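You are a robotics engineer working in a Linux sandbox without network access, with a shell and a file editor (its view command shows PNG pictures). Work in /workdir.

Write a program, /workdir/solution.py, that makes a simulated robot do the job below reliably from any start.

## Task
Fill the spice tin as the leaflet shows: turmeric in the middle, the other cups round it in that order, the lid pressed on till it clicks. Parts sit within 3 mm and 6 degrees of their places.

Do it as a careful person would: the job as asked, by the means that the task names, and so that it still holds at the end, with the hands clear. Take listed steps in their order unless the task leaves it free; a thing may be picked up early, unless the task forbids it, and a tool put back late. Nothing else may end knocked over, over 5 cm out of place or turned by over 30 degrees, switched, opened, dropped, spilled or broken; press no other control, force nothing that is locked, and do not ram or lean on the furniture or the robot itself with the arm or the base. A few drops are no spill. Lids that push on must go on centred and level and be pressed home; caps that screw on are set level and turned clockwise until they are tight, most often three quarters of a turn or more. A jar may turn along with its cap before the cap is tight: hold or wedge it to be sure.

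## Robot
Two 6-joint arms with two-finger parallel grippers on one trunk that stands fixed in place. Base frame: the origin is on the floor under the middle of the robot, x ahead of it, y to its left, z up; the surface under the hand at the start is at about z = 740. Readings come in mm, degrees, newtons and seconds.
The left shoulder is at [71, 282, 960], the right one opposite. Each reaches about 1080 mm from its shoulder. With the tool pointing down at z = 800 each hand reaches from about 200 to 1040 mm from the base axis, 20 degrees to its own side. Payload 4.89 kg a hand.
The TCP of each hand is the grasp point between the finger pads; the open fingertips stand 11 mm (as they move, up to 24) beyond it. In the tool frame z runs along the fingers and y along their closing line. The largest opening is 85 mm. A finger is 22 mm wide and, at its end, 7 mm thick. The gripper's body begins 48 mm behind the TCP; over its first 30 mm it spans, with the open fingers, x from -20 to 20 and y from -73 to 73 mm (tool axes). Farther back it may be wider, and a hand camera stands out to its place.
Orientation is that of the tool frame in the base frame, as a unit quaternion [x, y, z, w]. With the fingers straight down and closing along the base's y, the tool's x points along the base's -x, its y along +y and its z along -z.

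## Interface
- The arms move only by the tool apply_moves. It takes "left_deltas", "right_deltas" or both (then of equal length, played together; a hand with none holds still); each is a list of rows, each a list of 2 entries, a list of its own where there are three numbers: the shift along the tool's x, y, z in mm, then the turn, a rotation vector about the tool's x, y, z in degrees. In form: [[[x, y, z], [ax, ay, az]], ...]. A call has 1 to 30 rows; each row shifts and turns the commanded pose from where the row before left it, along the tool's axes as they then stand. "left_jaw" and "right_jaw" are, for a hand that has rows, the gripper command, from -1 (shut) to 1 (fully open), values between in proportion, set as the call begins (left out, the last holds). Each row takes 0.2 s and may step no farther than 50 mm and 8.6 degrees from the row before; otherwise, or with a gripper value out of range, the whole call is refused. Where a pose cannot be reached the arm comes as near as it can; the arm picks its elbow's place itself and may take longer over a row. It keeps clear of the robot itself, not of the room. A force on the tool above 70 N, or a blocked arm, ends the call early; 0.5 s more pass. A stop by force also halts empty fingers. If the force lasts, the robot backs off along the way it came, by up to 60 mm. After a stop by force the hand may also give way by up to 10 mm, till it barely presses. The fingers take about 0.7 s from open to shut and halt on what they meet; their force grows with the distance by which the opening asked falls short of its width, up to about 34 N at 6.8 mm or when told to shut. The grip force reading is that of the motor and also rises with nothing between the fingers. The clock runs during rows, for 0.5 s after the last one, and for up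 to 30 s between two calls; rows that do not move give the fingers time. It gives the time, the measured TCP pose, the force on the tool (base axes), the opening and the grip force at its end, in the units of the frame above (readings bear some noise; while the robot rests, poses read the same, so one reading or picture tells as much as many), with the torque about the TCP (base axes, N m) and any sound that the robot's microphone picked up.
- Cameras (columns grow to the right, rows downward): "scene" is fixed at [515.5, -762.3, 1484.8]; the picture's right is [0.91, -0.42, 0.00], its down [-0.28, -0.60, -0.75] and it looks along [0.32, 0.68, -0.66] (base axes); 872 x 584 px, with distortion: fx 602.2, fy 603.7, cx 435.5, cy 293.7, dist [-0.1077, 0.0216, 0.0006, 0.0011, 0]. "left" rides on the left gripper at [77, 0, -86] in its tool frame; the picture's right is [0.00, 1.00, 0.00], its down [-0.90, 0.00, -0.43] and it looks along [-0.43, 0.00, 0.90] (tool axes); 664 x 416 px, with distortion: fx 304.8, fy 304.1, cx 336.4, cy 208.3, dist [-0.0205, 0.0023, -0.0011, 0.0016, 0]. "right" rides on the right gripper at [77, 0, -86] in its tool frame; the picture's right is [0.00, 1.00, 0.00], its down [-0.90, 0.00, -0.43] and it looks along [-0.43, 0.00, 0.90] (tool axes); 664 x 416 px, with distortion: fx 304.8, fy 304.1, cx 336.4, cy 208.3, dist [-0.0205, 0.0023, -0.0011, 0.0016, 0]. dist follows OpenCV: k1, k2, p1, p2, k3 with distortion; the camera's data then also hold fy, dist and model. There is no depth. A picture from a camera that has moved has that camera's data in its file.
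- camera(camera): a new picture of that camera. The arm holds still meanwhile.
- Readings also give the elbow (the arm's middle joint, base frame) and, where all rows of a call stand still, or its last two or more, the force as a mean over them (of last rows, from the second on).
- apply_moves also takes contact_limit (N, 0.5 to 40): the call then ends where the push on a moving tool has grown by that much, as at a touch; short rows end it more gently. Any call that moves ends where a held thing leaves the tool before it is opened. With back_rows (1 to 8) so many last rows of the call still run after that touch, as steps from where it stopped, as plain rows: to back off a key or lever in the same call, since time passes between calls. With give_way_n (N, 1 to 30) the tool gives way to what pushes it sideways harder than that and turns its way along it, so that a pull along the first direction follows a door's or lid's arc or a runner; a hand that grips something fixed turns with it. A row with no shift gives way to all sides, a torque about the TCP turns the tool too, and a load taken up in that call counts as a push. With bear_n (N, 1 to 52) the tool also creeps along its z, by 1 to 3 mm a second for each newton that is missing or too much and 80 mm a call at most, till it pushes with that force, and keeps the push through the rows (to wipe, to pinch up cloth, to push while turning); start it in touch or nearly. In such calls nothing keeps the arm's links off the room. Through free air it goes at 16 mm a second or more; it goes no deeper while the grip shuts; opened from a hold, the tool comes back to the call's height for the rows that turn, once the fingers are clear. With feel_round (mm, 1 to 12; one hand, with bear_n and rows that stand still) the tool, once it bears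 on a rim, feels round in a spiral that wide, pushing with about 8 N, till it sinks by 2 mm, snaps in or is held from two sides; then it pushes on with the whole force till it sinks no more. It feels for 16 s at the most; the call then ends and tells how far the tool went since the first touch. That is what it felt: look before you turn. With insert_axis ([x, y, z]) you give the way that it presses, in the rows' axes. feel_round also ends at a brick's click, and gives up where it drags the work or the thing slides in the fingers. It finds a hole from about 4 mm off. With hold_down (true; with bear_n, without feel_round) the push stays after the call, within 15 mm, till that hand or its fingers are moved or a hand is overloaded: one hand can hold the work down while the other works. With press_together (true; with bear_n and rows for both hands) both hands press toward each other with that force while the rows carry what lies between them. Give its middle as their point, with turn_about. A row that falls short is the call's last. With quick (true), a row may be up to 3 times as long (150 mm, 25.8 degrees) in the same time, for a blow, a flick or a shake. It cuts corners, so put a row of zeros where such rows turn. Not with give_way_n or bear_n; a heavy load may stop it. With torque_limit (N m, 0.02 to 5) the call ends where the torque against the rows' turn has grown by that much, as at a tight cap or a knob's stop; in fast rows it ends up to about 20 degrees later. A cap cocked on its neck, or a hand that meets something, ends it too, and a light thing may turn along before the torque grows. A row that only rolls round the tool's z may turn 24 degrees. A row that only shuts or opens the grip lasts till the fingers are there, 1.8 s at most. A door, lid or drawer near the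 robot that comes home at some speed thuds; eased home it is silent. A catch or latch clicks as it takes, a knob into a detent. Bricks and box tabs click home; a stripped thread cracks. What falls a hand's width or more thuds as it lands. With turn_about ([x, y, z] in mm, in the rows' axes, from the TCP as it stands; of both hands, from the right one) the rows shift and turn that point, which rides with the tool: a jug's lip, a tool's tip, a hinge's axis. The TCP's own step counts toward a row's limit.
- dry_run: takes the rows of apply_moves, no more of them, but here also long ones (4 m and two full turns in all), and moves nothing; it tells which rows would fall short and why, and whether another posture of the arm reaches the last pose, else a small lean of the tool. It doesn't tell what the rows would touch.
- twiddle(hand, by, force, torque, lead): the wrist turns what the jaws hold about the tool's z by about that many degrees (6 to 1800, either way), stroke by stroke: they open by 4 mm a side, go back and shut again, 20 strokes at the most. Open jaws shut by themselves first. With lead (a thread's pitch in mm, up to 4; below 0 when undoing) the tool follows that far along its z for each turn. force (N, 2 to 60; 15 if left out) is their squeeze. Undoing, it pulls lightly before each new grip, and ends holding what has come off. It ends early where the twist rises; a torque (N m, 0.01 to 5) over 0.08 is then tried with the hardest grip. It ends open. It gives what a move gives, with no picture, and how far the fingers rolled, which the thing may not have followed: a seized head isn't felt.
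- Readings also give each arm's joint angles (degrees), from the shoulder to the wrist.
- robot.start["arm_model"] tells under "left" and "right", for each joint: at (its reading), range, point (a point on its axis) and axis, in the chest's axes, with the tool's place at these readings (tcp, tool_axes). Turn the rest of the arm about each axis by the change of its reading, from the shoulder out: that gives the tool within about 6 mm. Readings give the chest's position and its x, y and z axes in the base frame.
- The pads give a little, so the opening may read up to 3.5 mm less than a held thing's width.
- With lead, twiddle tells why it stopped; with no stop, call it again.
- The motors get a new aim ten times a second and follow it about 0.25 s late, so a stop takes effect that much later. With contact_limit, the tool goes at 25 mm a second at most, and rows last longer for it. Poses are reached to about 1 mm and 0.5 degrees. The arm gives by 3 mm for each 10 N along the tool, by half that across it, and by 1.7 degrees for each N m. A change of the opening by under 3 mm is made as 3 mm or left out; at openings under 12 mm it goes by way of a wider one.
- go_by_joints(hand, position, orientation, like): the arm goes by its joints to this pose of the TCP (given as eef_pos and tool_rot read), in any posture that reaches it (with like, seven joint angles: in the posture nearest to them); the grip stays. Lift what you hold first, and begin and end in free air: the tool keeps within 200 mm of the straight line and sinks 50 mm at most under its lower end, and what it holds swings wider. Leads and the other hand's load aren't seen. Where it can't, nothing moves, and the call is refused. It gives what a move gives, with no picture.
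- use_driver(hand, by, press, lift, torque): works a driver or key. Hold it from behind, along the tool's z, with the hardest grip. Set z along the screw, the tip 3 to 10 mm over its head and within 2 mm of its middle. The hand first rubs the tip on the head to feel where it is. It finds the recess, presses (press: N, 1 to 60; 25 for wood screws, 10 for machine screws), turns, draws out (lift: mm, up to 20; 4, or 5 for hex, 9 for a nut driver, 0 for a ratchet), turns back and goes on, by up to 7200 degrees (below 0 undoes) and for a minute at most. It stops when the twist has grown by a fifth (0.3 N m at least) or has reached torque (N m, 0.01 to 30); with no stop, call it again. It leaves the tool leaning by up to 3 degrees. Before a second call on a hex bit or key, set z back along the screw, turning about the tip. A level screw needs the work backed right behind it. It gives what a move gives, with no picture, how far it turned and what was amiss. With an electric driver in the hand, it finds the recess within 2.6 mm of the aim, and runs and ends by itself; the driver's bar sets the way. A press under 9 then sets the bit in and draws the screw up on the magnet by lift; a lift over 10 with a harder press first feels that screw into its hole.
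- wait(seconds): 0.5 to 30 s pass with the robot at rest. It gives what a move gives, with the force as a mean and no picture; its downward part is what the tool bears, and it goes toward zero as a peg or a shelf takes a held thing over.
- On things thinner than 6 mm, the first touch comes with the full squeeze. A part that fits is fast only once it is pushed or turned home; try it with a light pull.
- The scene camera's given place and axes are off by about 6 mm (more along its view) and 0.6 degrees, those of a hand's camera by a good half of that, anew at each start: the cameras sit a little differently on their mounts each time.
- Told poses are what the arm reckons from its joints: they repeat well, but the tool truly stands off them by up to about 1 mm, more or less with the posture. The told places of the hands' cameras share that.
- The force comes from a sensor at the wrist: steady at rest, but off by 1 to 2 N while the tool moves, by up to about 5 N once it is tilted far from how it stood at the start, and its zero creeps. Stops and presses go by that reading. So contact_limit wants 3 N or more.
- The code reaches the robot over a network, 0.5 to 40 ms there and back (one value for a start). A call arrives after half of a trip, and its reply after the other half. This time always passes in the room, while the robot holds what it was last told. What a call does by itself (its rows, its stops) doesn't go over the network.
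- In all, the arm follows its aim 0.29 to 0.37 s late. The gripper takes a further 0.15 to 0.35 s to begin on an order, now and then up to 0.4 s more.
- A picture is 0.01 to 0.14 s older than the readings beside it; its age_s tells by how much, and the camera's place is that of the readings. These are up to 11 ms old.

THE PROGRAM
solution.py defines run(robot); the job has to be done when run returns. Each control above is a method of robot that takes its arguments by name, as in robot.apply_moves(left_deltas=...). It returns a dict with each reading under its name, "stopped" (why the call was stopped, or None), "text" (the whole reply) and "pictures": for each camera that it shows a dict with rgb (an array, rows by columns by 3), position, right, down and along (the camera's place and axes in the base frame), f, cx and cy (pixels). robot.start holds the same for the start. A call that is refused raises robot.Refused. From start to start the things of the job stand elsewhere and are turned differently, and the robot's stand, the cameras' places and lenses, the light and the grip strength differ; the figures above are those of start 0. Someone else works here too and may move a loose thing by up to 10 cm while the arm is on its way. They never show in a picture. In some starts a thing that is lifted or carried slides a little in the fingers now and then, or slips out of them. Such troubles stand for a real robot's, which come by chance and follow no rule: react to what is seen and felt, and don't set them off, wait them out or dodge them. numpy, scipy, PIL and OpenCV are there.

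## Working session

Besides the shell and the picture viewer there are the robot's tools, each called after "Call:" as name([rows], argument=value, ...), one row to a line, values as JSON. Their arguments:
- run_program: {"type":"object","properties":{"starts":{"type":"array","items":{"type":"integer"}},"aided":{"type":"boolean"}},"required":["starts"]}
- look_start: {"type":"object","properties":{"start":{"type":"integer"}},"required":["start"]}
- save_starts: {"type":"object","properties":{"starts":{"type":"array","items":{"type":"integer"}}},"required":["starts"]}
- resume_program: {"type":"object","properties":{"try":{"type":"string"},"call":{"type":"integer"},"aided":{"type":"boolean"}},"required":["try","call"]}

Start 0 reads:
time_s: 0.0
left_eef_pos: [635.5, 331.8, 1087.2]
left_tool_rot: [0.001, 1.0, 0.001, 0.0]
left_wrist_force: [0.0, 0.0, 0.0]
left_moment: [0.0, 0.0, 0.0]
left_grip_width: 85.2
left_grasp_force: 0.1
left_joint angles: [-4.6, 10.5, 0.0, 86.6, 97.1, 90.1, -4.6]
left_elbow: [138.1, 419.1, 1377.9]
right_eef_pos: [531.2, -178.8, 1066.9]
right_tool_rot: [0.0, 1.0, 0.0, 0.0]
right_wrist_force: [0.0, 0.0, 0.0]
right_moment: [0.0, 0.0, 0.0]
right_grip_width: 85.2
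right_grasp_force: 0.0
right_joint angles: [12.4, 3.7, 0.0, 97.4, 101.1, 90.0, 12.4]
right_elbow: [85.2, -406.9, 1384.0]
chest position: [0.0, 0.2, 959.9]
chest axes: [[1.0, 0.0, 0.0], [0.0, 1.0, 0.0], [0.0, 0.0, 1.0]]
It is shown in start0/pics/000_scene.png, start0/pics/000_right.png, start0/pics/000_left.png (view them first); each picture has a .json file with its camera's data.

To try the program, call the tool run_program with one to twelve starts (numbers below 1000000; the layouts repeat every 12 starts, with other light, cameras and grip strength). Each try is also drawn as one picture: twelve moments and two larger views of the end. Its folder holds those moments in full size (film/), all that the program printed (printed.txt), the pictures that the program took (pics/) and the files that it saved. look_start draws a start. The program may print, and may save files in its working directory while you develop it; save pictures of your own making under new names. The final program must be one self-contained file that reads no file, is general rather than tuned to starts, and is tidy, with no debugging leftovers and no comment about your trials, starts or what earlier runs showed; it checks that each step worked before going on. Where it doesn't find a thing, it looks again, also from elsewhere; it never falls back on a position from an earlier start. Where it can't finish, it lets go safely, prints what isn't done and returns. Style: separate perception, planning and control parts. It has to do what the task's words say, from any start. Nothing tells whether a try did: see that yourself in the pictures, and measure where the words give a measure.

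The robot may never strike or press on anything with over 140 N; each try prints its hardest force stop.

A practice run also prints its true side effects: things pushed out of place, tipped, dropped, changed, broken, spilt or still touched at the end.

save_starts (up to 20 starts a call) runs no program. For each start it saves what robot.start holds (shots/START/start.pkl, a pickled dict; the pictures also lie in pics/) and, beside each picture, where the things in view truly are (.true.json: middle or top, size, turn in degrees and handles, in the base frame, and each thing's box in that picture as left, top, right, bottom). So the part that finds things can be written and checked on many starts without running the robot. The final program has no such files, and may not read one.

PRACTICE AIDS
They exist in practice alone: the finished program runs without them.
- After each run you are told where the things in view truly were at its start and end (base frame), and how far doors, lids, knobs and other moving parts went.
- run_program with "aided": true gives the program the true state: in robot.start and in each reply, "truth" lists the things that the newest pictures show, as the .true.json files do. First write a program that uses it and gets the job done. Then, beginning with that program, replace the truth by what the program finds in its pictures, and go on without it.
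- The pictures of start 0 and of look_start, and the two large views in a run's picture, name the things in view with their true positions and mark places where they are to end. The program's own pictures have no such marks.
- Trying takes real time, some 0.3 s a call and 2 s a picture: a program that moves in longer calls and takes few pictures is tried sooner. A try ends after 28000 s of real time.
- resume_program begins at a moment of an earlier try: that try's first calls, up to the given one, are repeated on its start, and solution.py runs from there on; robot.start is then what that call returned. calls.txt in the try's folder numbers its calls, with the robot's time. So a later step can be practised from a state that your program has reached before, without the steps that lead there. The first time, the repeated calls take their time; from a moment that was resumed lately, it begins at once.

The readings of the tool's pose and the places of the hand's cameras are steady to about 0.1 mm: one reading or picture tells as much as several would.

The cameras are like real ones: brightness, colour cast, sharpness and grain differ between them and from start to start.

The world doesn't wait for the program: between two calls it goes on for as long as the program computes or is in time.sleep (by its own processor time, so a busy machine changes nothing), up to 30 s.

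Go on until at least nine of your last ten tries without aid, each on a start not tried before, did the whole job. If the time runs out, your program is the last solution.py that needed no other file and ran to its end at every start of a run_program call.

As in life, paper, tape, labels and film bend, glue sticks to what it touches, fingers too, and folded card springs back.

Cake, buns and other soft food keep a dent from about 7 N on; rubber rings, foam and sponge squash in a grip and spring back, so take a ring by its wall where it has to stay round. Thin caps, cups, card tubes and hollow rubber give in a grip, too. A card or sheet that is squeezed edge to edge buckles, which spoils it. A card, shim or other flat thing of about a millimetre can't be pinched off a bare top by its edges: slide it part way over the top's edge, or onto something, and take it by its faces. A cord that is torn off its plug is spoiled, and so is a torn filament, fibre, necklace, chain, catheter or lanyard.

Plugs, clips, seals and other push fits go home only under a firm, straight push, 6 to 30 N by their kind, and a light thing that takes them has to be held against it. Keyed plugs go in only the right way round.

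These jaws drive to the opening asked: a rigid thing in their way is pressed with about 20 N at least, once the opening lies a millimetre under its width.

```bash
cd /workdir; ls -laR . | head -50; cat start0/pics/*.json; nproc; free -g; python3 -c "import cv2, scipy, numpy; print(cv2.__version__, scipy.__version__, numpy.__version__)"; pip list 2>/dev/null
```

```text
.:
total 16
drwxr-xr-x  4 agent agent 4096 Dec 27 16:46 .
drwxr-xr-x 22 root  root  4096 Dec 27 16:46 ..
drwxr-xr-x  2 agent agent 4096 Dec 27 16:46 pics
drwxr-xr-x  3 agent agent 4096 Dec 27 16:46 start0

./pics:
total 8
drwxr-xr-x 2 agent agent 4096 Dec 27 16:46 .
drwxr-xr-x 4 agent agent 4096 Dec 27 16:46 ..

./start0:
total 12
drwxr-xr-x 3 agent agent 4096 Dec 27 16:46 .
drwxr-xr-x 4 agent agent 4096 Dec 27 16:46 ..
drwxr-xr-x 2 agent agent 4096 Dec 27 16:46 pics

./start0/pics:
total 1464
drwxr-xr-x 2 agent agent   4096 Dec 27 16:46 .
drwxr-xr-x 3 agent agent   4096 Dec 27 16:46 ..
-rw-r--r-- 1 agent agent    270 Jan  1  1970 000_left.json
-rw-r--r-- 1 agent agent 397950 Jan  1  1970 000_left.png
-rw-r--r-- 1 agent agent    275 Jan  1  1970 000_right.json
-rw-r--r-- 1 agent agent 337526 Jan  1  1970 000_right.png
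-rw-r--r-- 1 agent agent    272 Jan  1  1970 000_scene.json
-rw-r--r-- 1 agent agent 734665 Jan  1  1970 000_scene.png
{"position": [559.3, 332.1, 1173.1], "right": [0.0022, 1.0, 0.0008], "down": [0.902, -0.0023, 0.4319], "along": [0.4319, -0.0002, -0.902], "f": 304.8, "cx": 336.4, "cy": 208.3, "fy": 304.1, "dist": [-0.0205, 0.0023, -0.0011, 0.0016, 0], "model": "radial", "age_s": 0.11}{"position": [454.9, -178.7, 1153.2], "right": [0.0008, 1.0, -0.0001], "down": [0.9022, -0.0008, 0.4315], "along": [0.4315, -0.0004, -0.9022], "f": 304.8, "cx": 336.4, "cy": 208.3, "fy": 304.1, "dist": [-0.0205, 0.0023, -0.0011, 0.0016, 0], "model": "radial", "age_s": 0.105}{"position": [515.5, -762.3, 1484.8], "right": [0.9067, -0.4217, 0.0], "down": [-0.2789, -0.5997, -0.75], "along": [0.3163, 0.6801, -0.6614], "f": 602.2, "cx": 435.5, "cy": 293.7, "fy": 603.7, "dist": [-0.1077, 0.0216, 0.0006, 0.0011, 0], "model": "radial", "age_s": 0.13}2
               total        used        free      shared  buff/cache   available
Mem:               3           0           3           0           0           3
Swap:              0           0           0
4.12.0 1.16.1 2.3.5
```

View /workdir/start0/pics/000_scene.png

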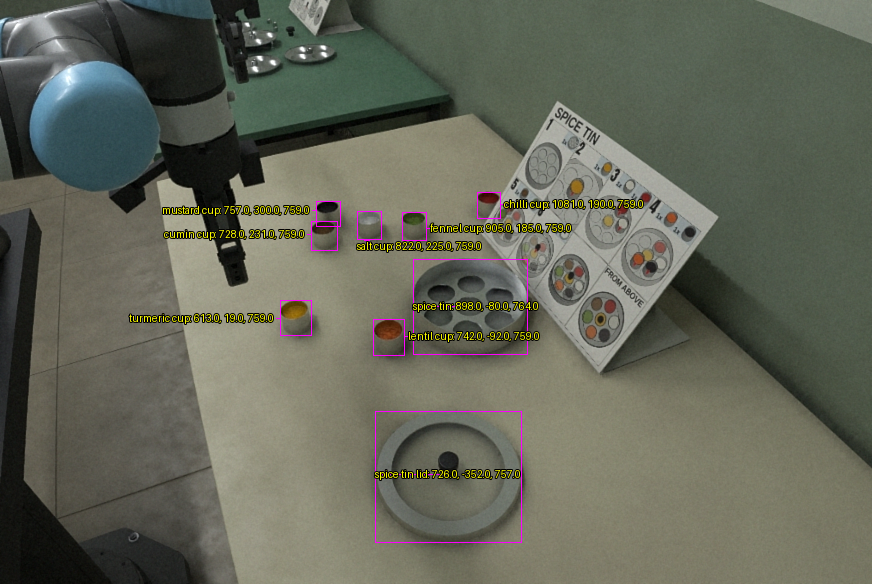

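View /workdir/start0/pics/000_right.png

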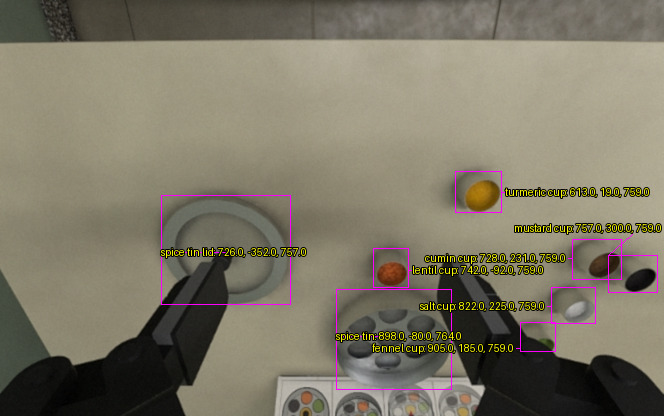

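View /workdir/start0/pics/000_left.png

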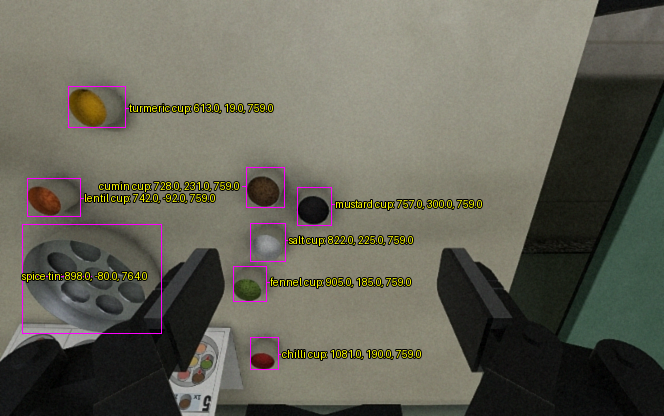

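Call:
save_starts(starts=[0,1,2,3,4,5,6,7,8,9,10,11,12,13,14,15,16,17,18,19])

```text
shots/0: start.pkl, pics/000_scene.true.json, pics/000_right.true.json, pics/000_left.true.json
shots/1: start.pkl, pics/000_scene.true.json, pics/000_right.true.json, pics/000_left.true.json
shots/2: start.pkl, pics/000_scene.true.json, pics/000_right.true.json, pics/000_left.true.json
shots/3: start.pkl, pics/000_scene.true.json, pics/000_right.true.json, pics/000_left.true.json
shots/4: start.pkl, pics/000_scene.true.json, pics/000_right.true.json, pics/000_left.true.json
shots/5: start.pkl, pics/000_scene.true.json, pics/000_right.true.json, pics/000_left.true.json
shots/6: start.pkl, pics/000_scene.true.json, pics/000_right.true.json, pics/000_left.true.json
shots/7: start.pkl, pics/000_scene.true.json, pics/000_right.true.json, pics/000_left.true.json
shots/8: start.pkl, pics/000_scene.true.json, pics/000_right.true.json, pics/000_left.true.json
shots/9: start.pkl, pics/000_scene.true.json, pics/000_right.true.json, pics/000_left.true.json
shots/10: start.pkl, pics/000_scene.true.json, pics/000_right.true.json, pics/000_left.true.json
shots/11: start.pkl, pics/000_scene.true.json, pics/000_right.true.json, pics/000_left.true.json
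shots/12: start.pkl, pics/000_scene.true.json, pics/000_right.true.json, pics/000_left.true.json
shots/13: start.pkl, pics/000_scene.true.json, pics/000_right.true.json, pics/000_left.true.json
shots/14: start.pkl, pics/000_scene.true.json, pics/000_right.true.json, pics/000_left.true.json
shots/15: start.pkl, pics/000_scene.true.json, pics/000_right.true.json, pics/000_left.true.json
shots/16: start.pkl, pics/000_scene.true.json, pics/000_right.true.json, pics/000_left.true.json
shots/17: start.pkl, pics/000_scene.true.json, pics/000_right.true.json, pics/000_left.true.json
shots/18: start.pkl, pics/000_scene.true.json, pics/000_right.true.json, pics/000_left.true.json
shots/19: start.pkl, pics/000_scene.true.json, pics/000_right.true.json, pics/000_left.true.json
```

```bash
cd /workdir; ls -la shots/0 shots/0/pics; cat shots/0/pics/000_scene.true.json; echo; python3 -c "
import pickle
s=pickle.load(open('shots/0/start.pkl','rb'))
for k,v in s.items():
    if k=='pictures':
        for c,p in v.items(): print(c,{a:(b.shape if a=='rgb' else b) for a,b in p.items()})
    else: print(k,':',v)
"
```

```text
shots/0:
total 3128
drwxr-xr-x  3 agent agent    4096 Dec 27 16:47 .
drwxr-xr-x 22 agent agent    4096 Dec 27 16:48 ..
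drwxr-xr-x  2 agent agent    4096 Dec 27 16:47 pics
-rw-r--r--  1 agent agent 3190051 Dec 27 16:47 start.pkl

shots/0/pics:
total 1524
drwxr-xr-x 2 agent agent   4096 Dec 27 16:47 .
drwxr-xr-x 3 agent agent   4096 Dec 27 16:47 ..
-rw-r--r-- 1 agent agent    270 Jan  1  1970 000_left.json
-rw-r--r-- 1 agent agent 413402 Jan  1  1970 000_left.png
-rw-r--r-- 1 agent agent   1520 Jan  1  1970 000_left.true.json
-rw-r--r-- 1 agent agent    275 Jan  1  1970 000_right.json
-rw-r--r-- 1 agent agent 341176 Jan  1  1970 000_right.png
-rw-r--r-- 1 agent agent   1525 Jan  1  1970 000_right.true.json
-rw-r--r-- 1 agent agent    272 Jan  1  1970 000_scene.json
-rw-r--r-- 1 agent agent 766837 Jan  1  1970 000_scene.png
-rw-r--r-- 1 agent agent   1554 Jan  1  1970 000_scene.true.json
{"time_s": 0.0, "things": [{"name": "spice tin", "centre": [898.0, -80.0, 764.0], "size": [196.0, 196.0, 49.0], "yaw": -90.0, "tilt": 0, "foot_top_z": [740.0, 789.0], "box": [413, 259, 527, 354]}, {"name": "turmeric cup", "centre": [613.0, 19.0, 759.0], "size": [48.0, 48.0, 38.0], "yaw": 104.0, "tilt": 0, "foot_top_z": [740.0, 778.0], "box": [280, 300, 311, 335]}, {"name": "chilli cup", "centre": [1081.0, 190.0, 759.0], "size": [48.0, 48.0, 38.0], "yaw": 128.0, "tilt": 0, "foot_top_z": [740.0, 778.0], "box": [477, 192, 500, 218]}, {"name": "salt cup", "centre": [822.0, 225.0, 759.0], "size": [48.0, 48.0, 38.0], "yaw": -125.0, "tilt": 0, "foot_top_z": [740.0, 778.0], "box": [357, 211, 381, 239]}, {"name": "mustard cup", "centre": [757.0, 300.0, 759.0], "size": [48.0, 48.0, 38.0], "yaw": 177.0, "tilt": 0, "foot_top_z": [740.0, 778.0], "box": [316, 201, 340, 226]}, {"name": "lentil cup", "centre": [742.0, -92.0, 759.0], "size": [48.0, 48.0, 38.0], "yaw": 175.0, "tilt": 0, "foot_top_z": [740.0, 778.0], "box": [373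, 319, 404, 355]}, {"name": "fennel cup", "centre": [905.0, 185.0, 759.0], "size": [48.0, 48.0, 38.0], "yaw": -44.0, "tilt": 0, "foot_top_z": [740.0, 778.0], "box": [402, 212, 426, 240]}, {"name": "cumin cup", "centre": [728.0, 231.0, 759.0], "size": [48.0, 48.0, 38.0], "yaw": 5.0, "tilt": 0, "foot_top_z": [740.0, 778.0], "box": [311, 221, 337, 250]}, {"name": "spice tin lid", "centre": [726.0, -352.0, 757.0], "size": [203.0, 203.0, 34.0], "yaw": 107.0, "tilt": 0, "foot_top_z": [740.0, 774.0], "box": [375, 411, 521, 542]}]}
stopped : None
text : time_s: 0.0
left_eef_pos: [635.5, 331.8, 1087.2]
left_tool_rot: [0.001, 1.0, 0.001, 0.0]
left_wrist_force: [0.0, 0.0, 0.0]
left_moment: [0.0, 0.0, 0.0]
left_grip_width: 85.2
left_grasp_force: 0.1
left_joint angles: [-4.6, 10.5, 0.0, 86.6, 97.1, 90.1, -4.6]
left_elbow: [138.1, 419.1, 1377.9]
right_eef_pos: [531.2, -178.8, 1066.9]
right_tool_rot: [0.0, 1.0, 0.0, 0.0]
right_wrist_force: [0.0, 0.0, 0.0]
right_moment: [0.0, 0.0, 0.0]
right_grip_width: 85.2
right_grasp_force: 0.0
right_joint angles: [12.4, 3.7, 0.0, 97.4, 101.1, 90.0, 12.4]
right_elbow: [85.2, -406.9, 1384.0]
chest position: [0.0, 0.2, 959.9]
chest axes: [[1.0, 0.0, 0.0], [0.0, 1.0, 0.0], [0.0, 0.0, 1.0]]
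time_s : 0.0
left_eef_pos : [635.5, 331.8, 1087.2]
left_tool_rot : [0.001, 1.0, 0.001, 0.0]
left_wrist_force : [0.0, 0.0, 0.0]
left_moment : [0.0, 0.0, 0.0]
left_grip_width : 85.2
left_grasp_force : 0.1
left_joint angles : [-4.6, 10.5, 0.0, 86.6, 97.1, 90.1, -4.6]
left_elbow : [138.1, 419.1, 1377.9]
right_eef_pos : [531.2, -178.8, 1066.9]
right_tool_rot : [0.0, 1.0, 0.0, 0.0]
right_wrist_force : [0.0, 0.0, 0.0]
right_moment : [0.0, 0.0, 0.0]
right_grip_width : 85.2
right_grasp_force : 0.0
right_joint angles : [12.4, 3.7, 0.0, 97.4, 101.1, 90.0, 12.4]
right_elbow : [85.2, -406.9, 1384.0]
chest position : [0.0, 0.2, 959.9]
chest axes : [[1.0, 0.0, 0.0], [0.0, 1.0, 0.0], [0.0, 0.0, 1.0]]
scene {'position': array([ 515.5, -762.3, 1484.8]), 'right': array([ 0.9067, -0.4217,  0.    ]), 'down': array([-0.2789, -0.5997, -0.75  ]), 'along': array([ 0.3163,  0.6801, -0.6614]), 'f': 602.2, 'cx': 435.5, 'cy': 293.7, 'fy': 603.7, 'dist': array([-0.1077,  0.0216,  0.0006,  0.0011,  0.    ]), 'model': 'radial', 'age_s': 0.13, 'rgb': (584, 872, 3)}
right {'position': array([ 454.9, -178.7, 1153.2]), 'right': array([ 8.e-04,  1.e+00, -1.e-04]), 'down': array([ 9.022e-01, -8.000e-04,  4.315e-01]), 'along': array([ 4.315e-01, -4.000e-04, -9.022e-01]), 'f': 304.8, 'cx': 336.4, 'cy': 208.3, 'fy': 304.1, 'dist': array([-0.0205,  0.0023, -0.0011,  0.0016,  0.    ]), 'model': 'radial', 'age_s': 0.105, 'rgb': (416, 664, 3)}
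left {'position': array([ 559.3,  332.1, 1173.1]), 'right': array([2.2e-03, 1.0e+00, 8.0e-04]), 'down': array([ 0.902 , -0.0023,  0.4319]), 'along': array([ 4.319e-01, -2.000e-04, -9.020e-01]), 'f': 304.8, 'cx': 336.4, 'cy': 208.3, 'fy': 304.1, 'dist': array([-0.0205,  0.0023, -0.0011,  0.0016,  0.    ]), 'model': 'radial', 'age_s': 0.11, 'rgb': (416, 664, 3)}
arm_model : {'left': {'at': [-4.56, 10.52, 0.0, 86.6, 97.14, 90.06, -4.63], 'range': [[-170.0, 170.0], [-95.0, 112.0], [0.0, 0.0], [2.0, 164.0], [-66.0, 273.0], [-170.0, 170.0], [-175.0, 175.0]], 'point': [[60.0, 420.0, 0.0], [71.0, 282.4, 0.0], [71.0, 282.4, 0.0], [137.9, 419.2, 417.9], [525.7, 450.1, 369.2], [535.8, 323.5, 369.2], [635.5, 331.5, 269.3]], 'axis': [[0.0, 0.0, -1.0], [-0.0795, 0.9968, 0.0], [0.0, 0.0, 0.0], [-0.0795, 0.9968, 0.0], [0.0795, -0.9968, 0.0], [0.9968, 0.0795, 0.0002], [-0.0002, -0.001, 1.0]], 'slides': [False, False, False, False, False, False, False], 'tcp': [635.5, 331.7, 127.2], 'tool_axes': [[-1.0, 0.0012, -0.0002], [0.0012, 1.0, 0.001], [0.0002, 0.001, -1.0]]}, 'right': {'at': [12.43, 3.67, 0.0, 97.37, 101.05, 89.98, 12.43], 'range': [[-170.0, 170.0], [-95.0, 112.0], [0.0, 0.0], [2.0, 164.0], [-66.0, 273.0], [-170.0, 170.0], [-175.0, 175.0]], 'point': [[60.0, -420.0, 0.0], [30.3, -285.2, 0.0], [30.3, -285.2, 0.0], [85.1, -407.3, 424.1], [460.8, -324.5, 349.0], [433.5, -200.4, 349.0], [531.1, -178.9, 249.0]], 'axis': [[0.0, 0.0, 1.0], [-0.2153, 0.9765, 0.0], [0.0, 0.0, 0.0], [-0.2153, 0.9765, 0.0], [0.2153, -0.9765, 0.0], [-0.9765, -0.2153, -0.0001], [0.0001, 0.0003, -1.0]], 'slides': [False, False, False, False, False, False, False], 'tcp': [531.1, -178.8, 107.0], 'tool_axes': [[-1.0, -0.0001, -0.0001], [-0.0001, 1.0, 0.0003], [0.0001, 0.0003, -1.0]]}}
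```

```bash
cd /workdir; mkdir -p tmp; python3 -c "
import pickle, cv2, numpy as np
for g in range(3):
    ims=[]
    for i in range(g*4,g*4+4):
        s=pickle.load(open(f'shots/{i}/start.pkl','rb'))
        im=s['pictures']['scene']['rgb'][:,:,::-1].copy()
        print(i,im.shape,s['pictures']['scene']['position'],s['left_eef_pos'],s['right_eef_pos'])
        im=cv2.resize(im,(872,584))
        cv2.putText(im,str(i),(10,30),0,1,(0,255,255),2)
        ims.append(im)
    cv2.imwrite(f'tmp/sc{g}.png',np.vstack([np.hstack(ims[:2]),np.hstack(ims[2:])]))
"
```

```text
0 (584, 872, 3) [ 515.5 -762.3 1484.8] [635.5, 331.8, 1087.2] [531.2, -178.8, 1066.9]
1 (584, 872, 3) [ 616.4   47.3 1872.6] [685.0, 295.5, 1005.5] [542.2, -143.0, 1076.2]
2 (584, 872, 3) [ 543.3  182.5 1794.6] [626.7, 357.9, 1000.0] [518.2, -215.3, 1061.6]
3 (584, 872, 3) [ 524.1  -44.1 1839.5] [525.8, 194.5, 1075.9] [632.5, -248.8, 1064.9]
4 (584, 872, 3) [ 524.9 -144.3 1850.3] [526.2, 437.8, 1081.9] [550.5, -105.1, 1087.3]
5 (584, 872, 3) [ 521.4  299.7 1771.9] [593.3, 217.0, 982.2] [645.0, -295.4, 1084.7]
6 (584, 872, 3) [ 638.8 -183.1 1775.4] [663.1, 269.3, 1030.7] [538.2, -156.8, 1061.5]
7 (584, 872, 3) [ 521.5 -119.2 1833.5] [538.4, 316.7, 1019.1] [649.7, -156.9, 1028.1]
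8 (584, 872, 3) [ 554.1  -32.6 1872.3] [676.1, 398.6, 1031.6] [604.9, -196.4, 987.8]
9 (584, 872, 3) [ 620.3 -156.1 1833.6] [503.9, 362.2, 1071.1] [570.1, -221.1, 1067.2]
10 (584, 872, 3) [ 584.8  420.  1813.4] [500.5, 338.7, 991.4] [556.9, -66.6, 1049.3]
11 (584, 872, 3) [ 571.1 -277.  1842.6] [570.5, 303.0, 1086.8] [530.1, -182.5, 1056.9]
```

View /workdir/tmp/sc0.png

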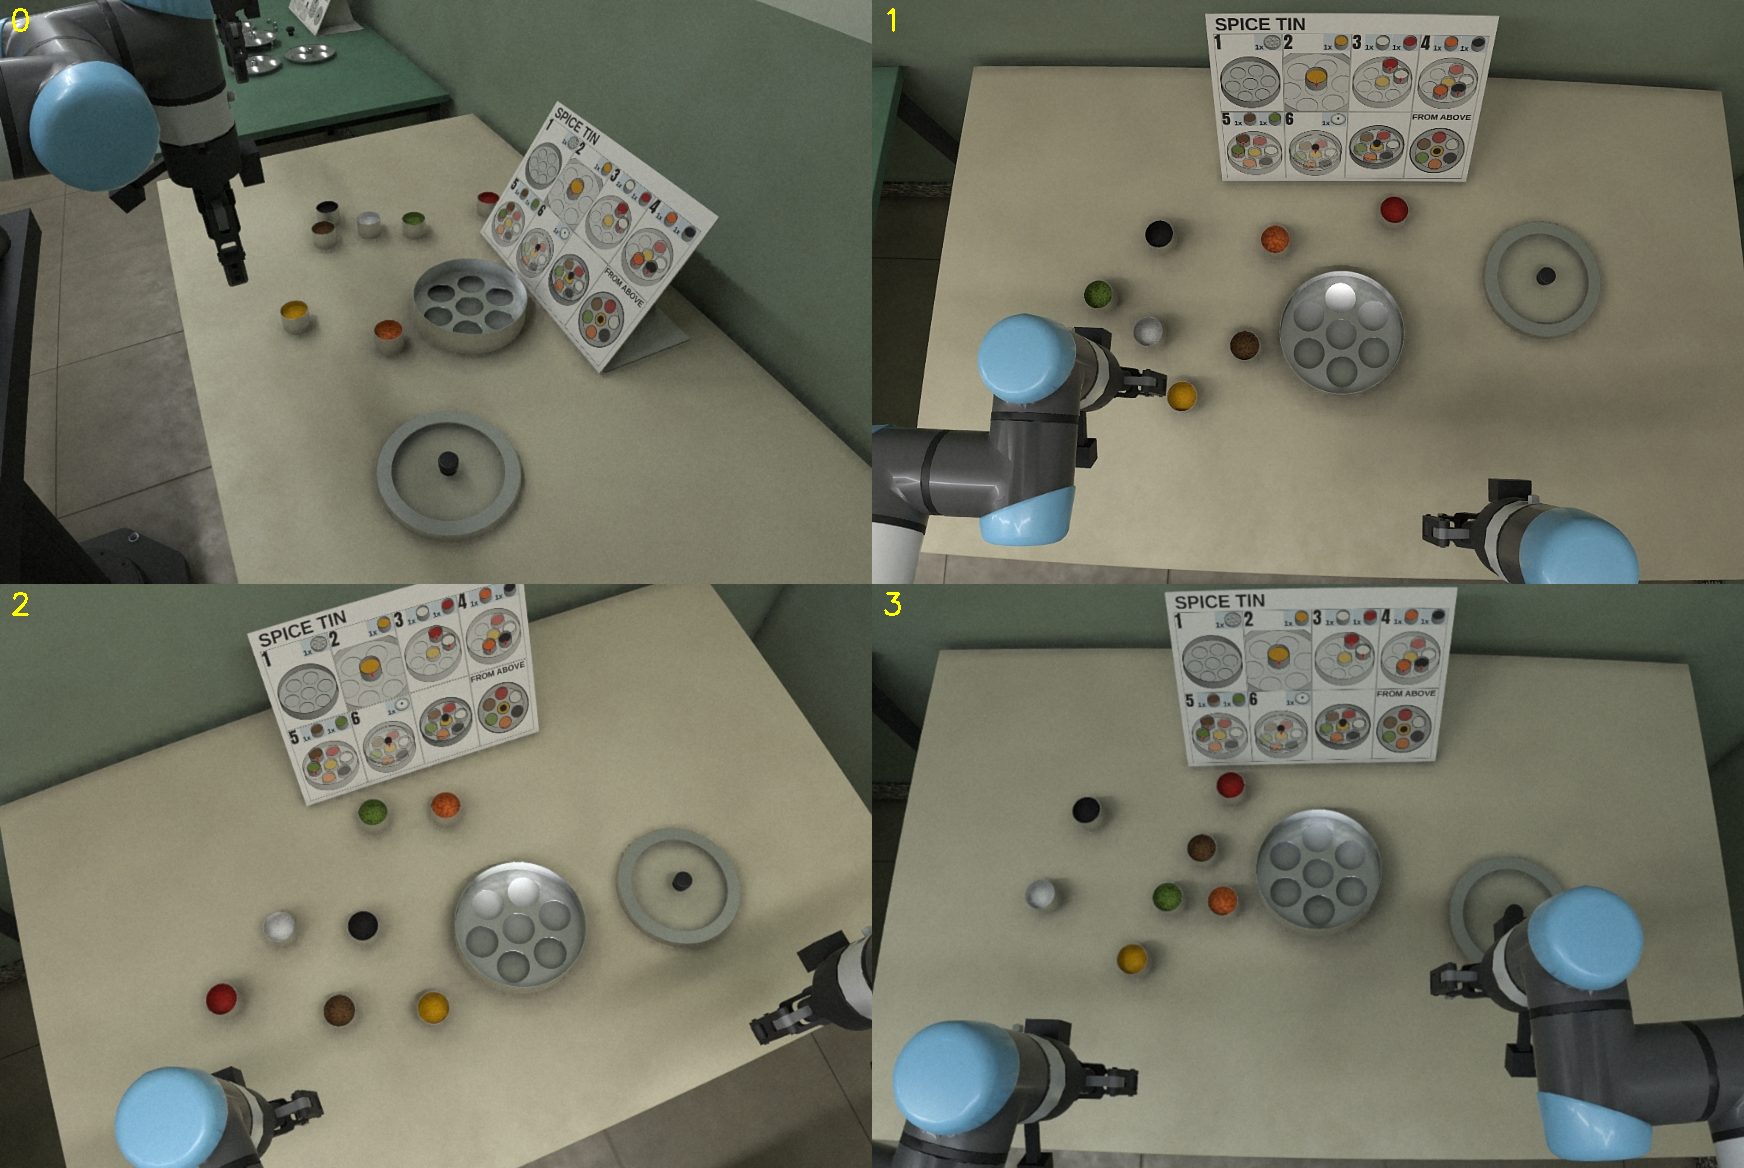

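View /workdir/tmp/sc1.png

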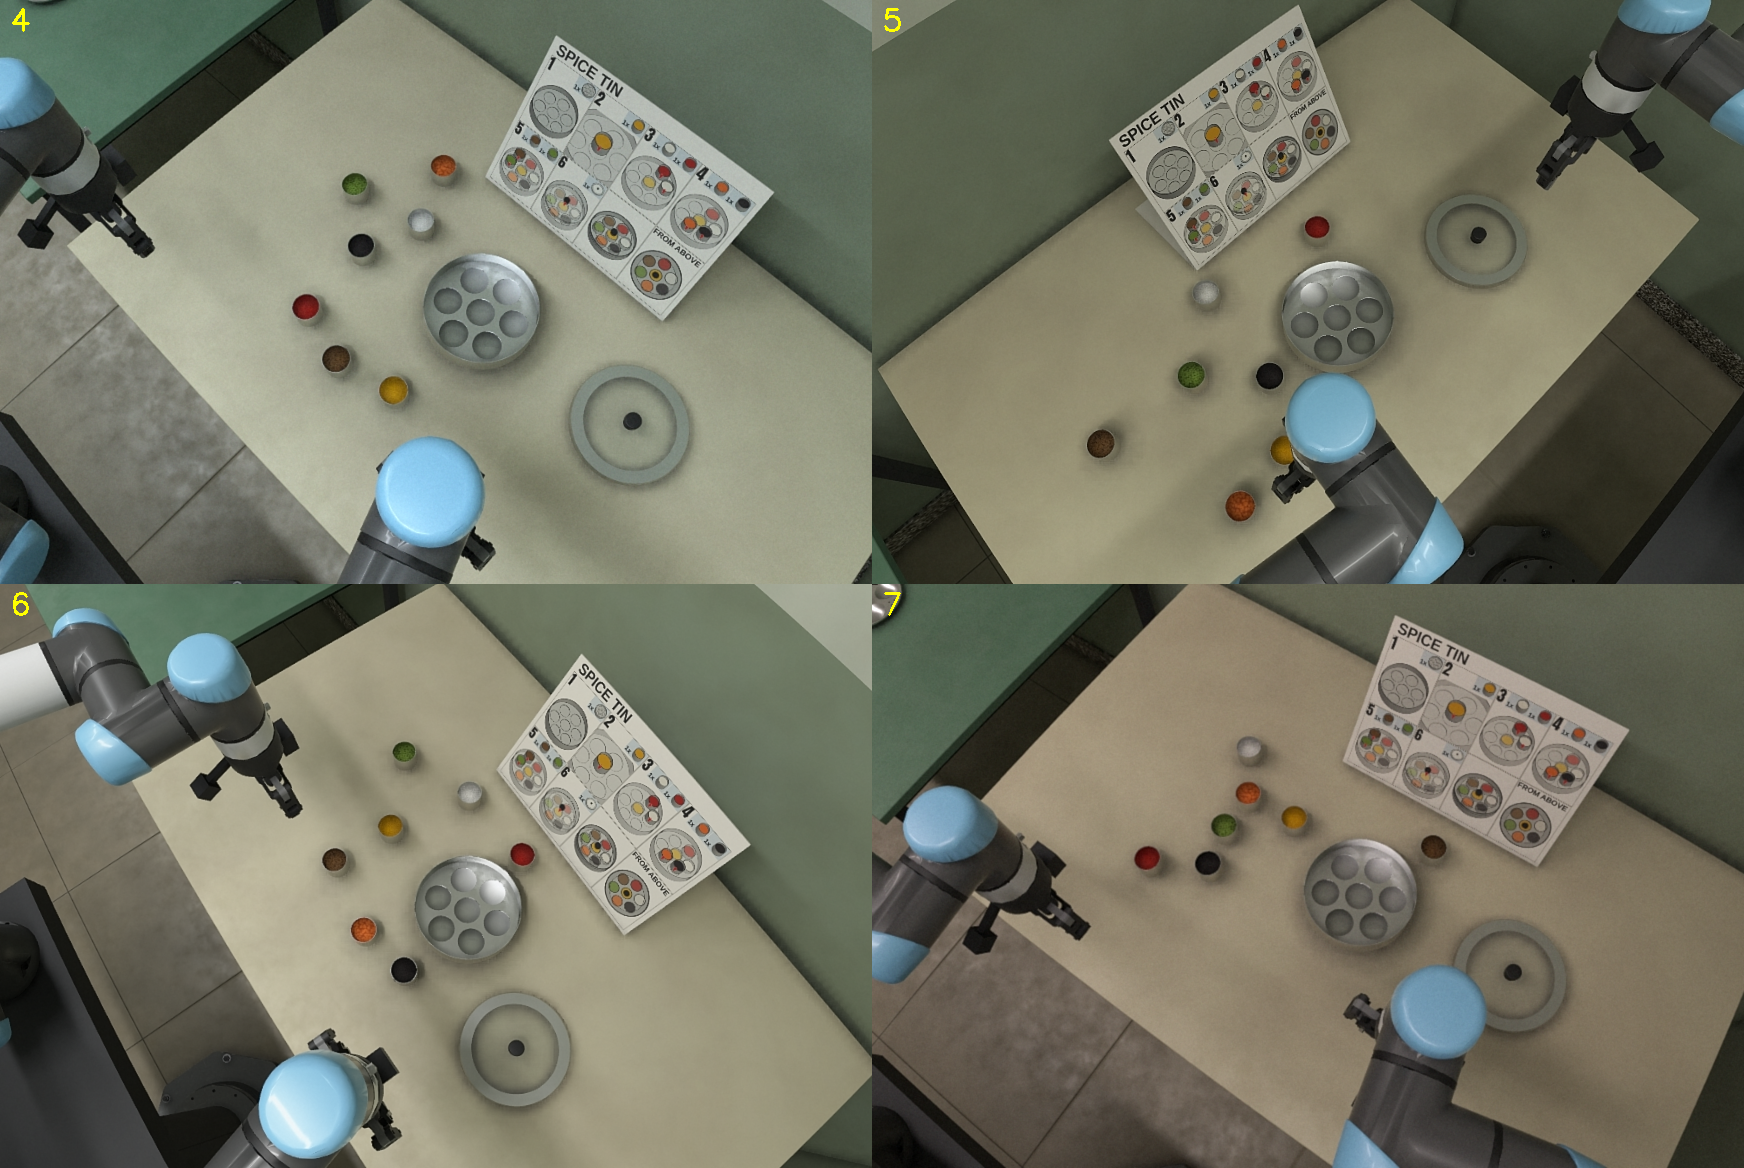

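View /workdir/tmp/sc2.png

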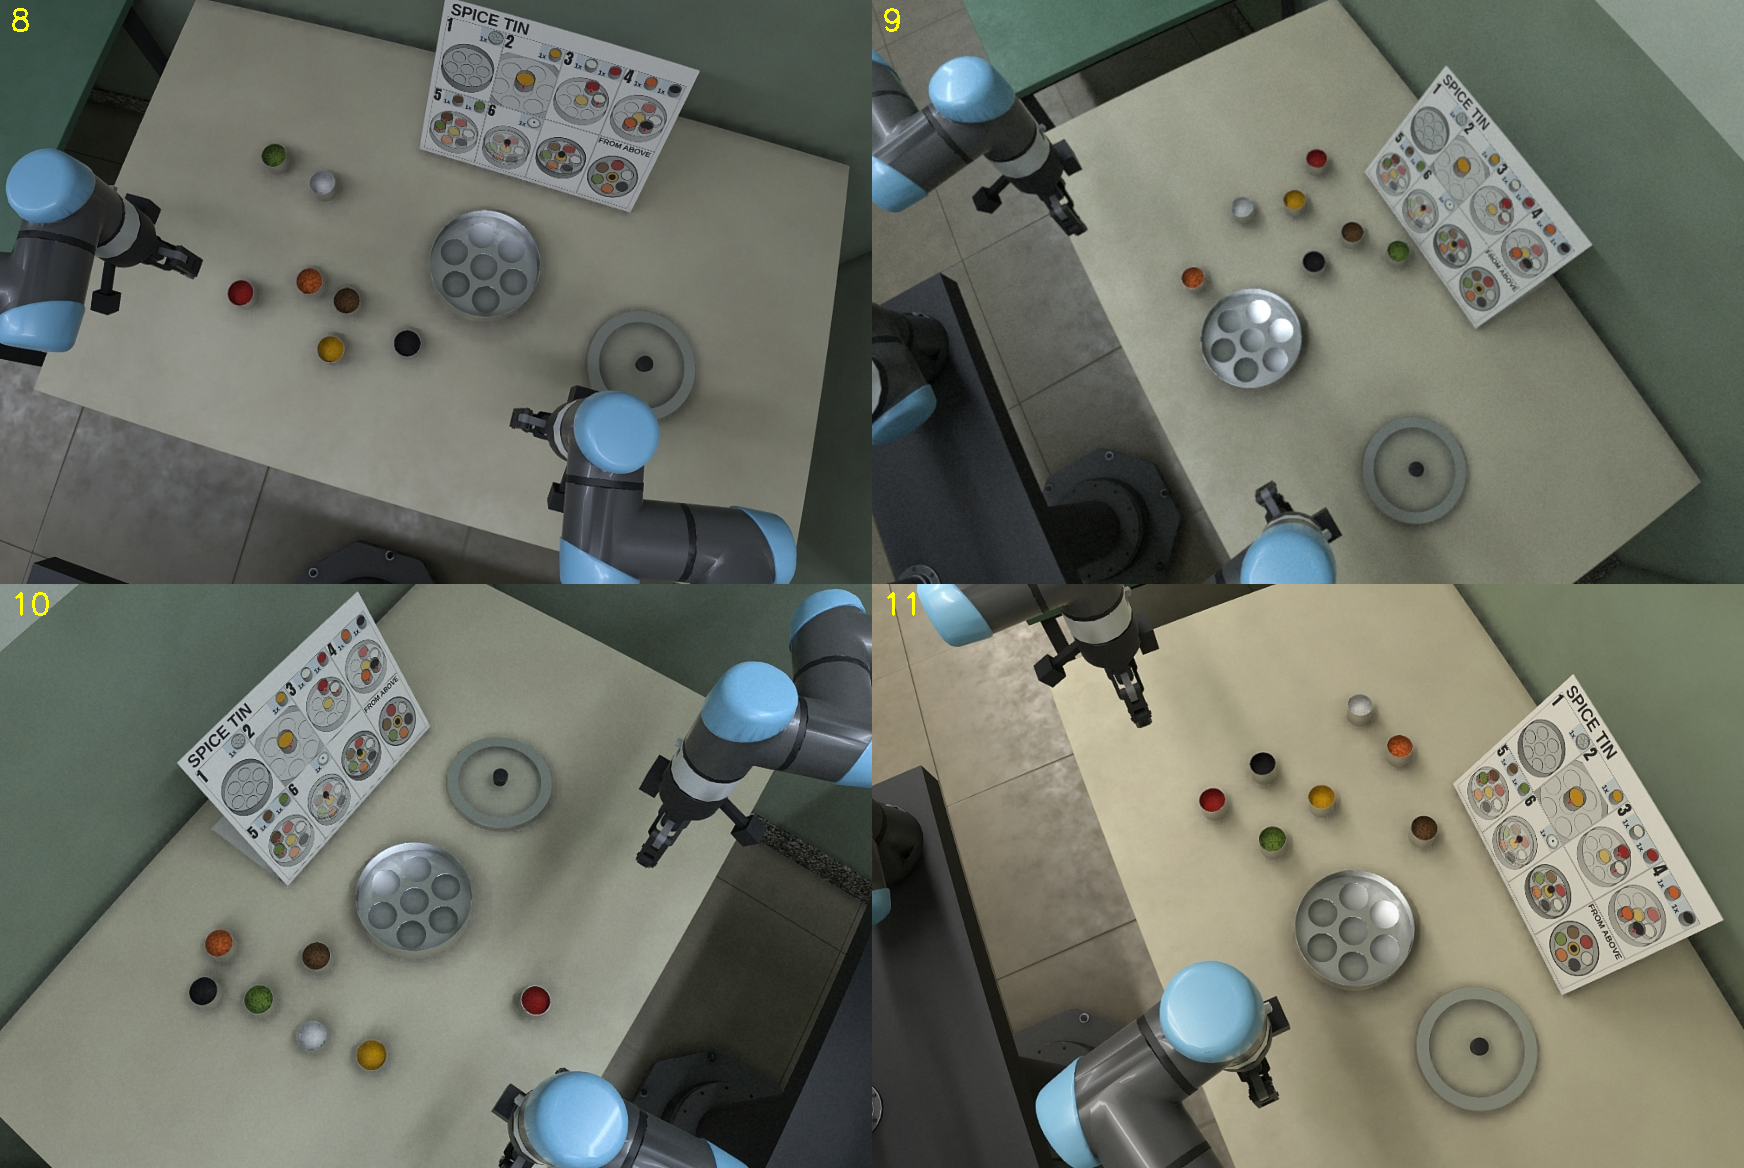

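```bash
cd /workdir; python3 -c "
import json,pickle
for i in range(20):
    T={}
    for c in ['scene','left','right']:
        for t in json.load(open(f'shots/{i}/pics/000_{c}.true.json'))['things']:
            T[t['name']]=t
    s=pickle.load(open(f'shots/{i}/start.pkl','rb'))
    print('start',i, s['pictures']['scene']['position'],s['pictures']['scene']['f'],s['pictures']['left']['f'],s['pictures']['left']['rgb'].shape, s['chest position'])
    print('   ','; '.join(f\"{n.replace(' cup','')} {t['centre'][0]:.0f},{t['centre'][1]:.0f}\"+(f\" s{t['size']} y{t['yaw']} z{t['foot_top_z']}\" if ('tin' in n or 'turm' in n) else '') for n,t in T.items()))
"
```

```text
start 0 [ 515.5 -762.3 1484.8] 602.2 304.8 (416, 664, 3) [0.0, 0.2, 959.9]
    spice tin 898,-80 s[196.0, 196.0, 49.0] y-90.0 z[740.0, 789.0]; turmeric 613,19 s[48.0, 48.0, 38.0] y104.0 z[740.0, 778.0]; chilli 1081,190; salt 822,225; mustard 757,300; lentil 742,-92; fennel 905,185; cumin 728,231; spice tin lid 726,-352 s[203.0, 203.0, 34.0] y107.0 z[740.0, 774.0]
start 1 [ 616.4   47.3 1872.6] 690.9 304.8 (416, 664, 3) [-0.1, 0.1, 960.1]
    spice tin 801,5 s[196.0, 196.0, 49.0] y-88.0 z[740.0, 789.0]; turmeric 691,251 s[48.0, 48.0, 38.0] y-127.0 z[740.0, 778.0]; chilli 1008,-78; salt 792,313; mustard 954,308; lentil 950,117; fennel 849,400; cumin 775,157; spice tin lid 907,-331 s[203.0, 203.0, 34.0] y-75.0 z[740.0, 774.0]
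start 2 [ 543.3  182.5 1794.6] 711.3 304.8 (416, 664, 3) [0.0, -0.1, 960.0]
    spice tin 790,-45 s[196.0, 196.0, 49.0] y178.0 z[740.0, 789.0]; turmeric 723,122 s[48.0, 48.0, 38.0] y168.0 z[740.0, 778.0]; chilli 850,406; salt 924,293; mustard 878,174; lentil 1017,-18; fennel 1050,94; cumin 770,250; spice tin lid 761,-315 s[203.0, 203.0, 34.0] y46.0 z[740.0, 774.0]
start 3 [ 524.1  -44.1 1839.5] 711.3 304.8 (416, 664, 3) [0.1, 0.1, 960.1]
    spice tin 855,-62 s[196.0, 196.0, 49.0] y-88.0 z[740.0, 789.0]; turmeric 708,219 s[48.0, 48.0, 38.0] y180.0 z[740.0, 778.0]; chilli 997,83; salt 807,375; mustard 950,316; lentil 803,85; fennel 807,172; cumin 888,123; spice tin lid 794,-371 s[203.0, 203.0, 34.0] y-30.0 z[740.0, 774.0]
start 4 [ 524.9 -144.3 1850.3] 678.0 304.8 (416, 664, 3) [-0.1, 0.2, 960.0]
    spice tin 858,84 s[196.0, 196.0, 49.0] y-98.0 z[740.0, 789.0]; turmeric 655,93 s[48.0, 48.0, 38.0] y-173.0 z[740.0, 778.0]; chilli 655,304; salt 909,276; mustard 801,318; lentil 1020,324; fennel 880,417; cumin 628,200; spice tin lid 886,-223 s[203.0, 203.0, 34.0] y-117.0 z[740.0, 774.0]
start 5 [ 521.4  299.7 1771.9] 605.6 304.8 (416, 664, 3) [0.0, 0.0, 959.9]
    spice tin 774,4 s[196.0, 196.0, 49.0] y-89.0 z[740.0, 789.0]; turmeric 661,231 s[48.0, 48.0, 38.0] y142.0 z[740.0, 778.0]; chilli 925,-88; salt 965,149; mustard 771,166; lentil 643,342; fennel 862,264; cumin 873,450; spice tin lid 710,-308 s[203.0, 203.0, 34.0] y178.0 z[740.0, 774.0]
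start 6 [ 638.8 -183.1 1775.4] 563.2 304.8 (416, 664, 3) [0.2, -0.0, 960.0]
    spice tin 835,0 s[196.0, 196.0, 49.0] y-90.0 z[740.0, 789.0]; turmeric 812,220 s[48.0, 48.0, 38.0] y-53.0 z[740.0, 778.0]; chilli 982,23; salt 980,186; mustard 673,-25; lentil 655,79; fennel 927,338; cumin 686,225; spice tin lid 754,-251 s[203.0, 203.0, 34.0] y11.0 z[740.0, 774.0]
start 7 [ 521.5 -119.2 1833.5] 637.2 304.8 (416, 664, 3) [-0.1, 0.1, 960.0]
    spice tin 874,20 s[196.0, 196.0, 49.0] y-92.0 z[740.0, 789.0]; turmeric 929,198 s[48.0, 48.0, 38.0] y-135.0 z[740.0, 778.0]; chilli 715,372; salt 1004,356; mustard 768,274; lentil 922,298; fennel 844,295; cumin 1022,-43; spice tin lid 904,-273 s[203.0, 203.0, 34.0] y-120.0 z[740.0, 774.0]
start 8 [ 554.1  -32.6 1872.3] 636.9 304.8 (416, 664, 3) [0.0, 0.1, 959.9]
    spice tin 868,-38 s[196.0, 196.0, 49.0] y-72.0 z[740.0, 789.0]; turmeric 648,181 s[48.0, 48.0, 38.0] y140.0 z[740.0, 778.0]; chilli 699,367; salt 938,290; mustard 694,55; lentil 753,254; fennel 966,396; cumin 738,179; spice tin lid 773,-356 s[203.0, 203.0, 34.0] y140.0 z[740.0, 774.0]
start 9 [ 620.3 -156.1 1833.6] 548.3 304.8 (416, 664, 3) [0.0, -0.1, 959.9]
    spice tin 661,106 s[196.0, 196.0, 49.0] y-161.0 z[740.0, 789.0]; turmeric 884,322 s[48.0, 48.0, 38.0] y-120.0 z[740.0, 778.0]; chilli 977,385; salt 780,364; mustard 848,181; lentil 619,276; fennel 1010,113; cumin 951,197; spice tin lid 802,-265 s[203.0, 203.0, 34.0] y158.0 z[740.0, 774.0]
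start 10 [ 584.8  420.  1813.4] 662.2 304.8 (416, 664, 3) [0.0, 0.0, 959.9]
    spice tin 839,113 s[196.0, 196.0, 49.0] y-89.0 z[740.0, 789.0]; turmeric 741,363 s[48.0, 48.0, 38.0] y31.0 z[740.0, 778.0]; chilli 577,144; salt 835,394; mustard 1024,441; lentil 1057,365; fennel 941,398; cumin 910,288; spice tin lid 850,-176 s[203.0, 203.0, 34.0] y144.0 z[740.0, 774.0]
start 11 [ 571.1 -277.  1842.6] 672.1 304.8 (416, 664, 3) [-0.2, -0.1, 960.1]
    spice tin 754,-51 s[196.0, 196.0, 49.0] y-86.0 z[740.0, 789.0]; turmeric 807,188 s[48.0, 48.0, 38.0] y-89.0 z[740.0, 778.0]; chilli 629,264; salt 953,330; mustard 738,293; lentil 980,221; fennel 695,151; cumin 944,59; spice tin lid 851,-307 s[203.0, 203.0, 34.0] y69.0 z[740.0, 774.0]
start 12 [ 520.2 -227.5 1805.2] 602.0 304.8 (416, 664, 3) [-0.0, -0.0, 960.0]
    spice tin 898,-80 s[196.0, 196.0, 49.0] y-90.0 z[740.0, 789.0]; turmeric 613,19 s[48.0, 48.0, 38.0] y104.0 z[740.0, 778.0]; chilli 1081,190; salt 822,225; mustard 757,300; lentil 742,-92; fennel 905,185; cumin 728,231; spice tin lid 726,-352 s[203.0, 203.0, 34.0] y107.0 z[740.0, 774.0]
start 13 [ 616.6  -86.6 1868.7] 711.3 304.8 (416, 664, 3) [-0.1, 0.0, 960.1]
    spice tin 801,5 s[196.0, 196.0, 49.0] y-88.0 z[740.0, 789.0]; turmeric 691,251 s[48.0, 48.0, 38.0] y-127.0 z[740.0, 778.0]; chilli 1008,-78; salt 792,313; mustard 954,308; lentil 950,117; fennel 849,400; cumin 775,157; spice tin lid 907,-331 s[203.0, 203.0, 34.0] y-75.0 z[740.0, 774.0]
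start 14 [ 664.5  173.2 1824.5] 601.4 304.8 (416, 664, 3) [0.1, 0.0, 960.1]
    spice tin 790,-45 s[196.0, 196.0, 49.0] y178.0 z[740.0, 789.0]; turmeric 723,122 s[48.0, 48.0, 38.0] y168.0 z[740.0, 778.0]; chilli 850,406; salt 924,293; mustard 878,174; lentil 1017,-18; fennel 1050,94; cumin 770,250; spice tin lid 761,-315 s[203.0, 203.0, 34.0] y46.0 z[740.0, 774.0]
start 15 [ 550.  -332.8 1804.6] 563.8 304.8 (416, 664, 3) [-0.0, -0.0, 960.0]
    spice tin 855,-62 s[196.0, 196.0, 49.0] y-88.0 z[740.0, 789.0]; turmeric 708,219 s[48.0, 48.0, 38.0] y180.0 z[740.0, 778.0]; chilli 997,83; salt 807,375; mustard 950,316; lentil 803,85; fennel 807,172; cumin 888,123; spice tin lid 794,-371 s[203.0, 203.0, 34.0] y-30.0 z[740.0, 774.0]
start 16 [ 486.1   61.5 1859.8] 608.3 304.8 (416, 664, 3) [0.0, 0.1, 960.2]
    spice tin 858,84 s[196.0, 196.0, 49.0] y-98.0 z[740.0, 789.0]; turmeric 656,93 s[48.0, 48.0, 38.0] y-173.0 z[740.0, 778.0]; chilli 655,304; salt 909,276; mustard 801,318; lentil 1020,324; fennel 880,417; cumin 628,199; spice tin lid 886,-224 s[203.0, 203.0, 34.0] y-117.0 z[740.0, 774.0]
start 17 [ 533.    52.7 1822.6] 711.3 304.8 (416, 664, 3) [-0.0, -0.0, 959.9]
    spice tin 774,4 s[196.0, 196.0, 49.0] y-89.0 z[740.0, 789.0]; turmeric 661,231 s[48.0, 48.0, 38.0] y142.0 z[740.0, 778.0]; chilli 925,-88; salt 965,149; mustard 771,166; lentil 644,341; fennel 863,264; cumin 873,449; spice tin lid 710,-308 s[203.0, 203.0, 34.0] y178.0 z[740.0, 774.0]
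start 18 [ 593.3  -43.7 1787.2] 534.0 304.8 (416, 664, 3) [-0.1, 0.2, 960.1]
    spice tin 835,0 s[196.0, 196.0, 49.0] y-90.0 z[740.0, 789.0]; turmeric 812,220 s[48.0, 48.0, 38.0] y-53.0 z[740.0, 778.0]; chilli 982,23; salt 980,186; mustard 673,-25; lentil 655,79; fennel 927,338; cumin 686,225; spice tin lid 754,-251 s[203.0, 203.0, 34.0] y11.0 z[740.0, 774.0]
start 19 [ 663.1  -32.6 1869.6] 641.3 304.8 (416, 664, 3) [0.0, 0.1, 959.9]
    spice tin 874,20 s[196.0, 196.0, 49.0] y-92.0 z[740.0, 789.0]; turmeric 929,198 s[48.0, 48.0, 38.0] y-135.0 z[740.0, 778.0]; chilli 715,372; salt 1004,356; mustard 768,274; lentil 922,298; fennel 844,295; cumin 1022,-43; spice tin lid 904,-273 s[203.0, 203.0, 34.0] y-120.0 z[740.0, 774.0]
```

```bash
cd /workdir; python3 -c "
import pickle, cv2, numpy as np
s=pickle.load(open('shots/1/start.pkl','rb'))
im=s['pictures']['scene']['rgb'][:,:,::-1]
a=cv2.resize(im[5:190,325:635],None,fx=5,fy=5,interpolation=cv2.INTER_CUBIC)
cv2.imwrite('tmp/leaf.png',a)
"
```

```text
(no output)
```

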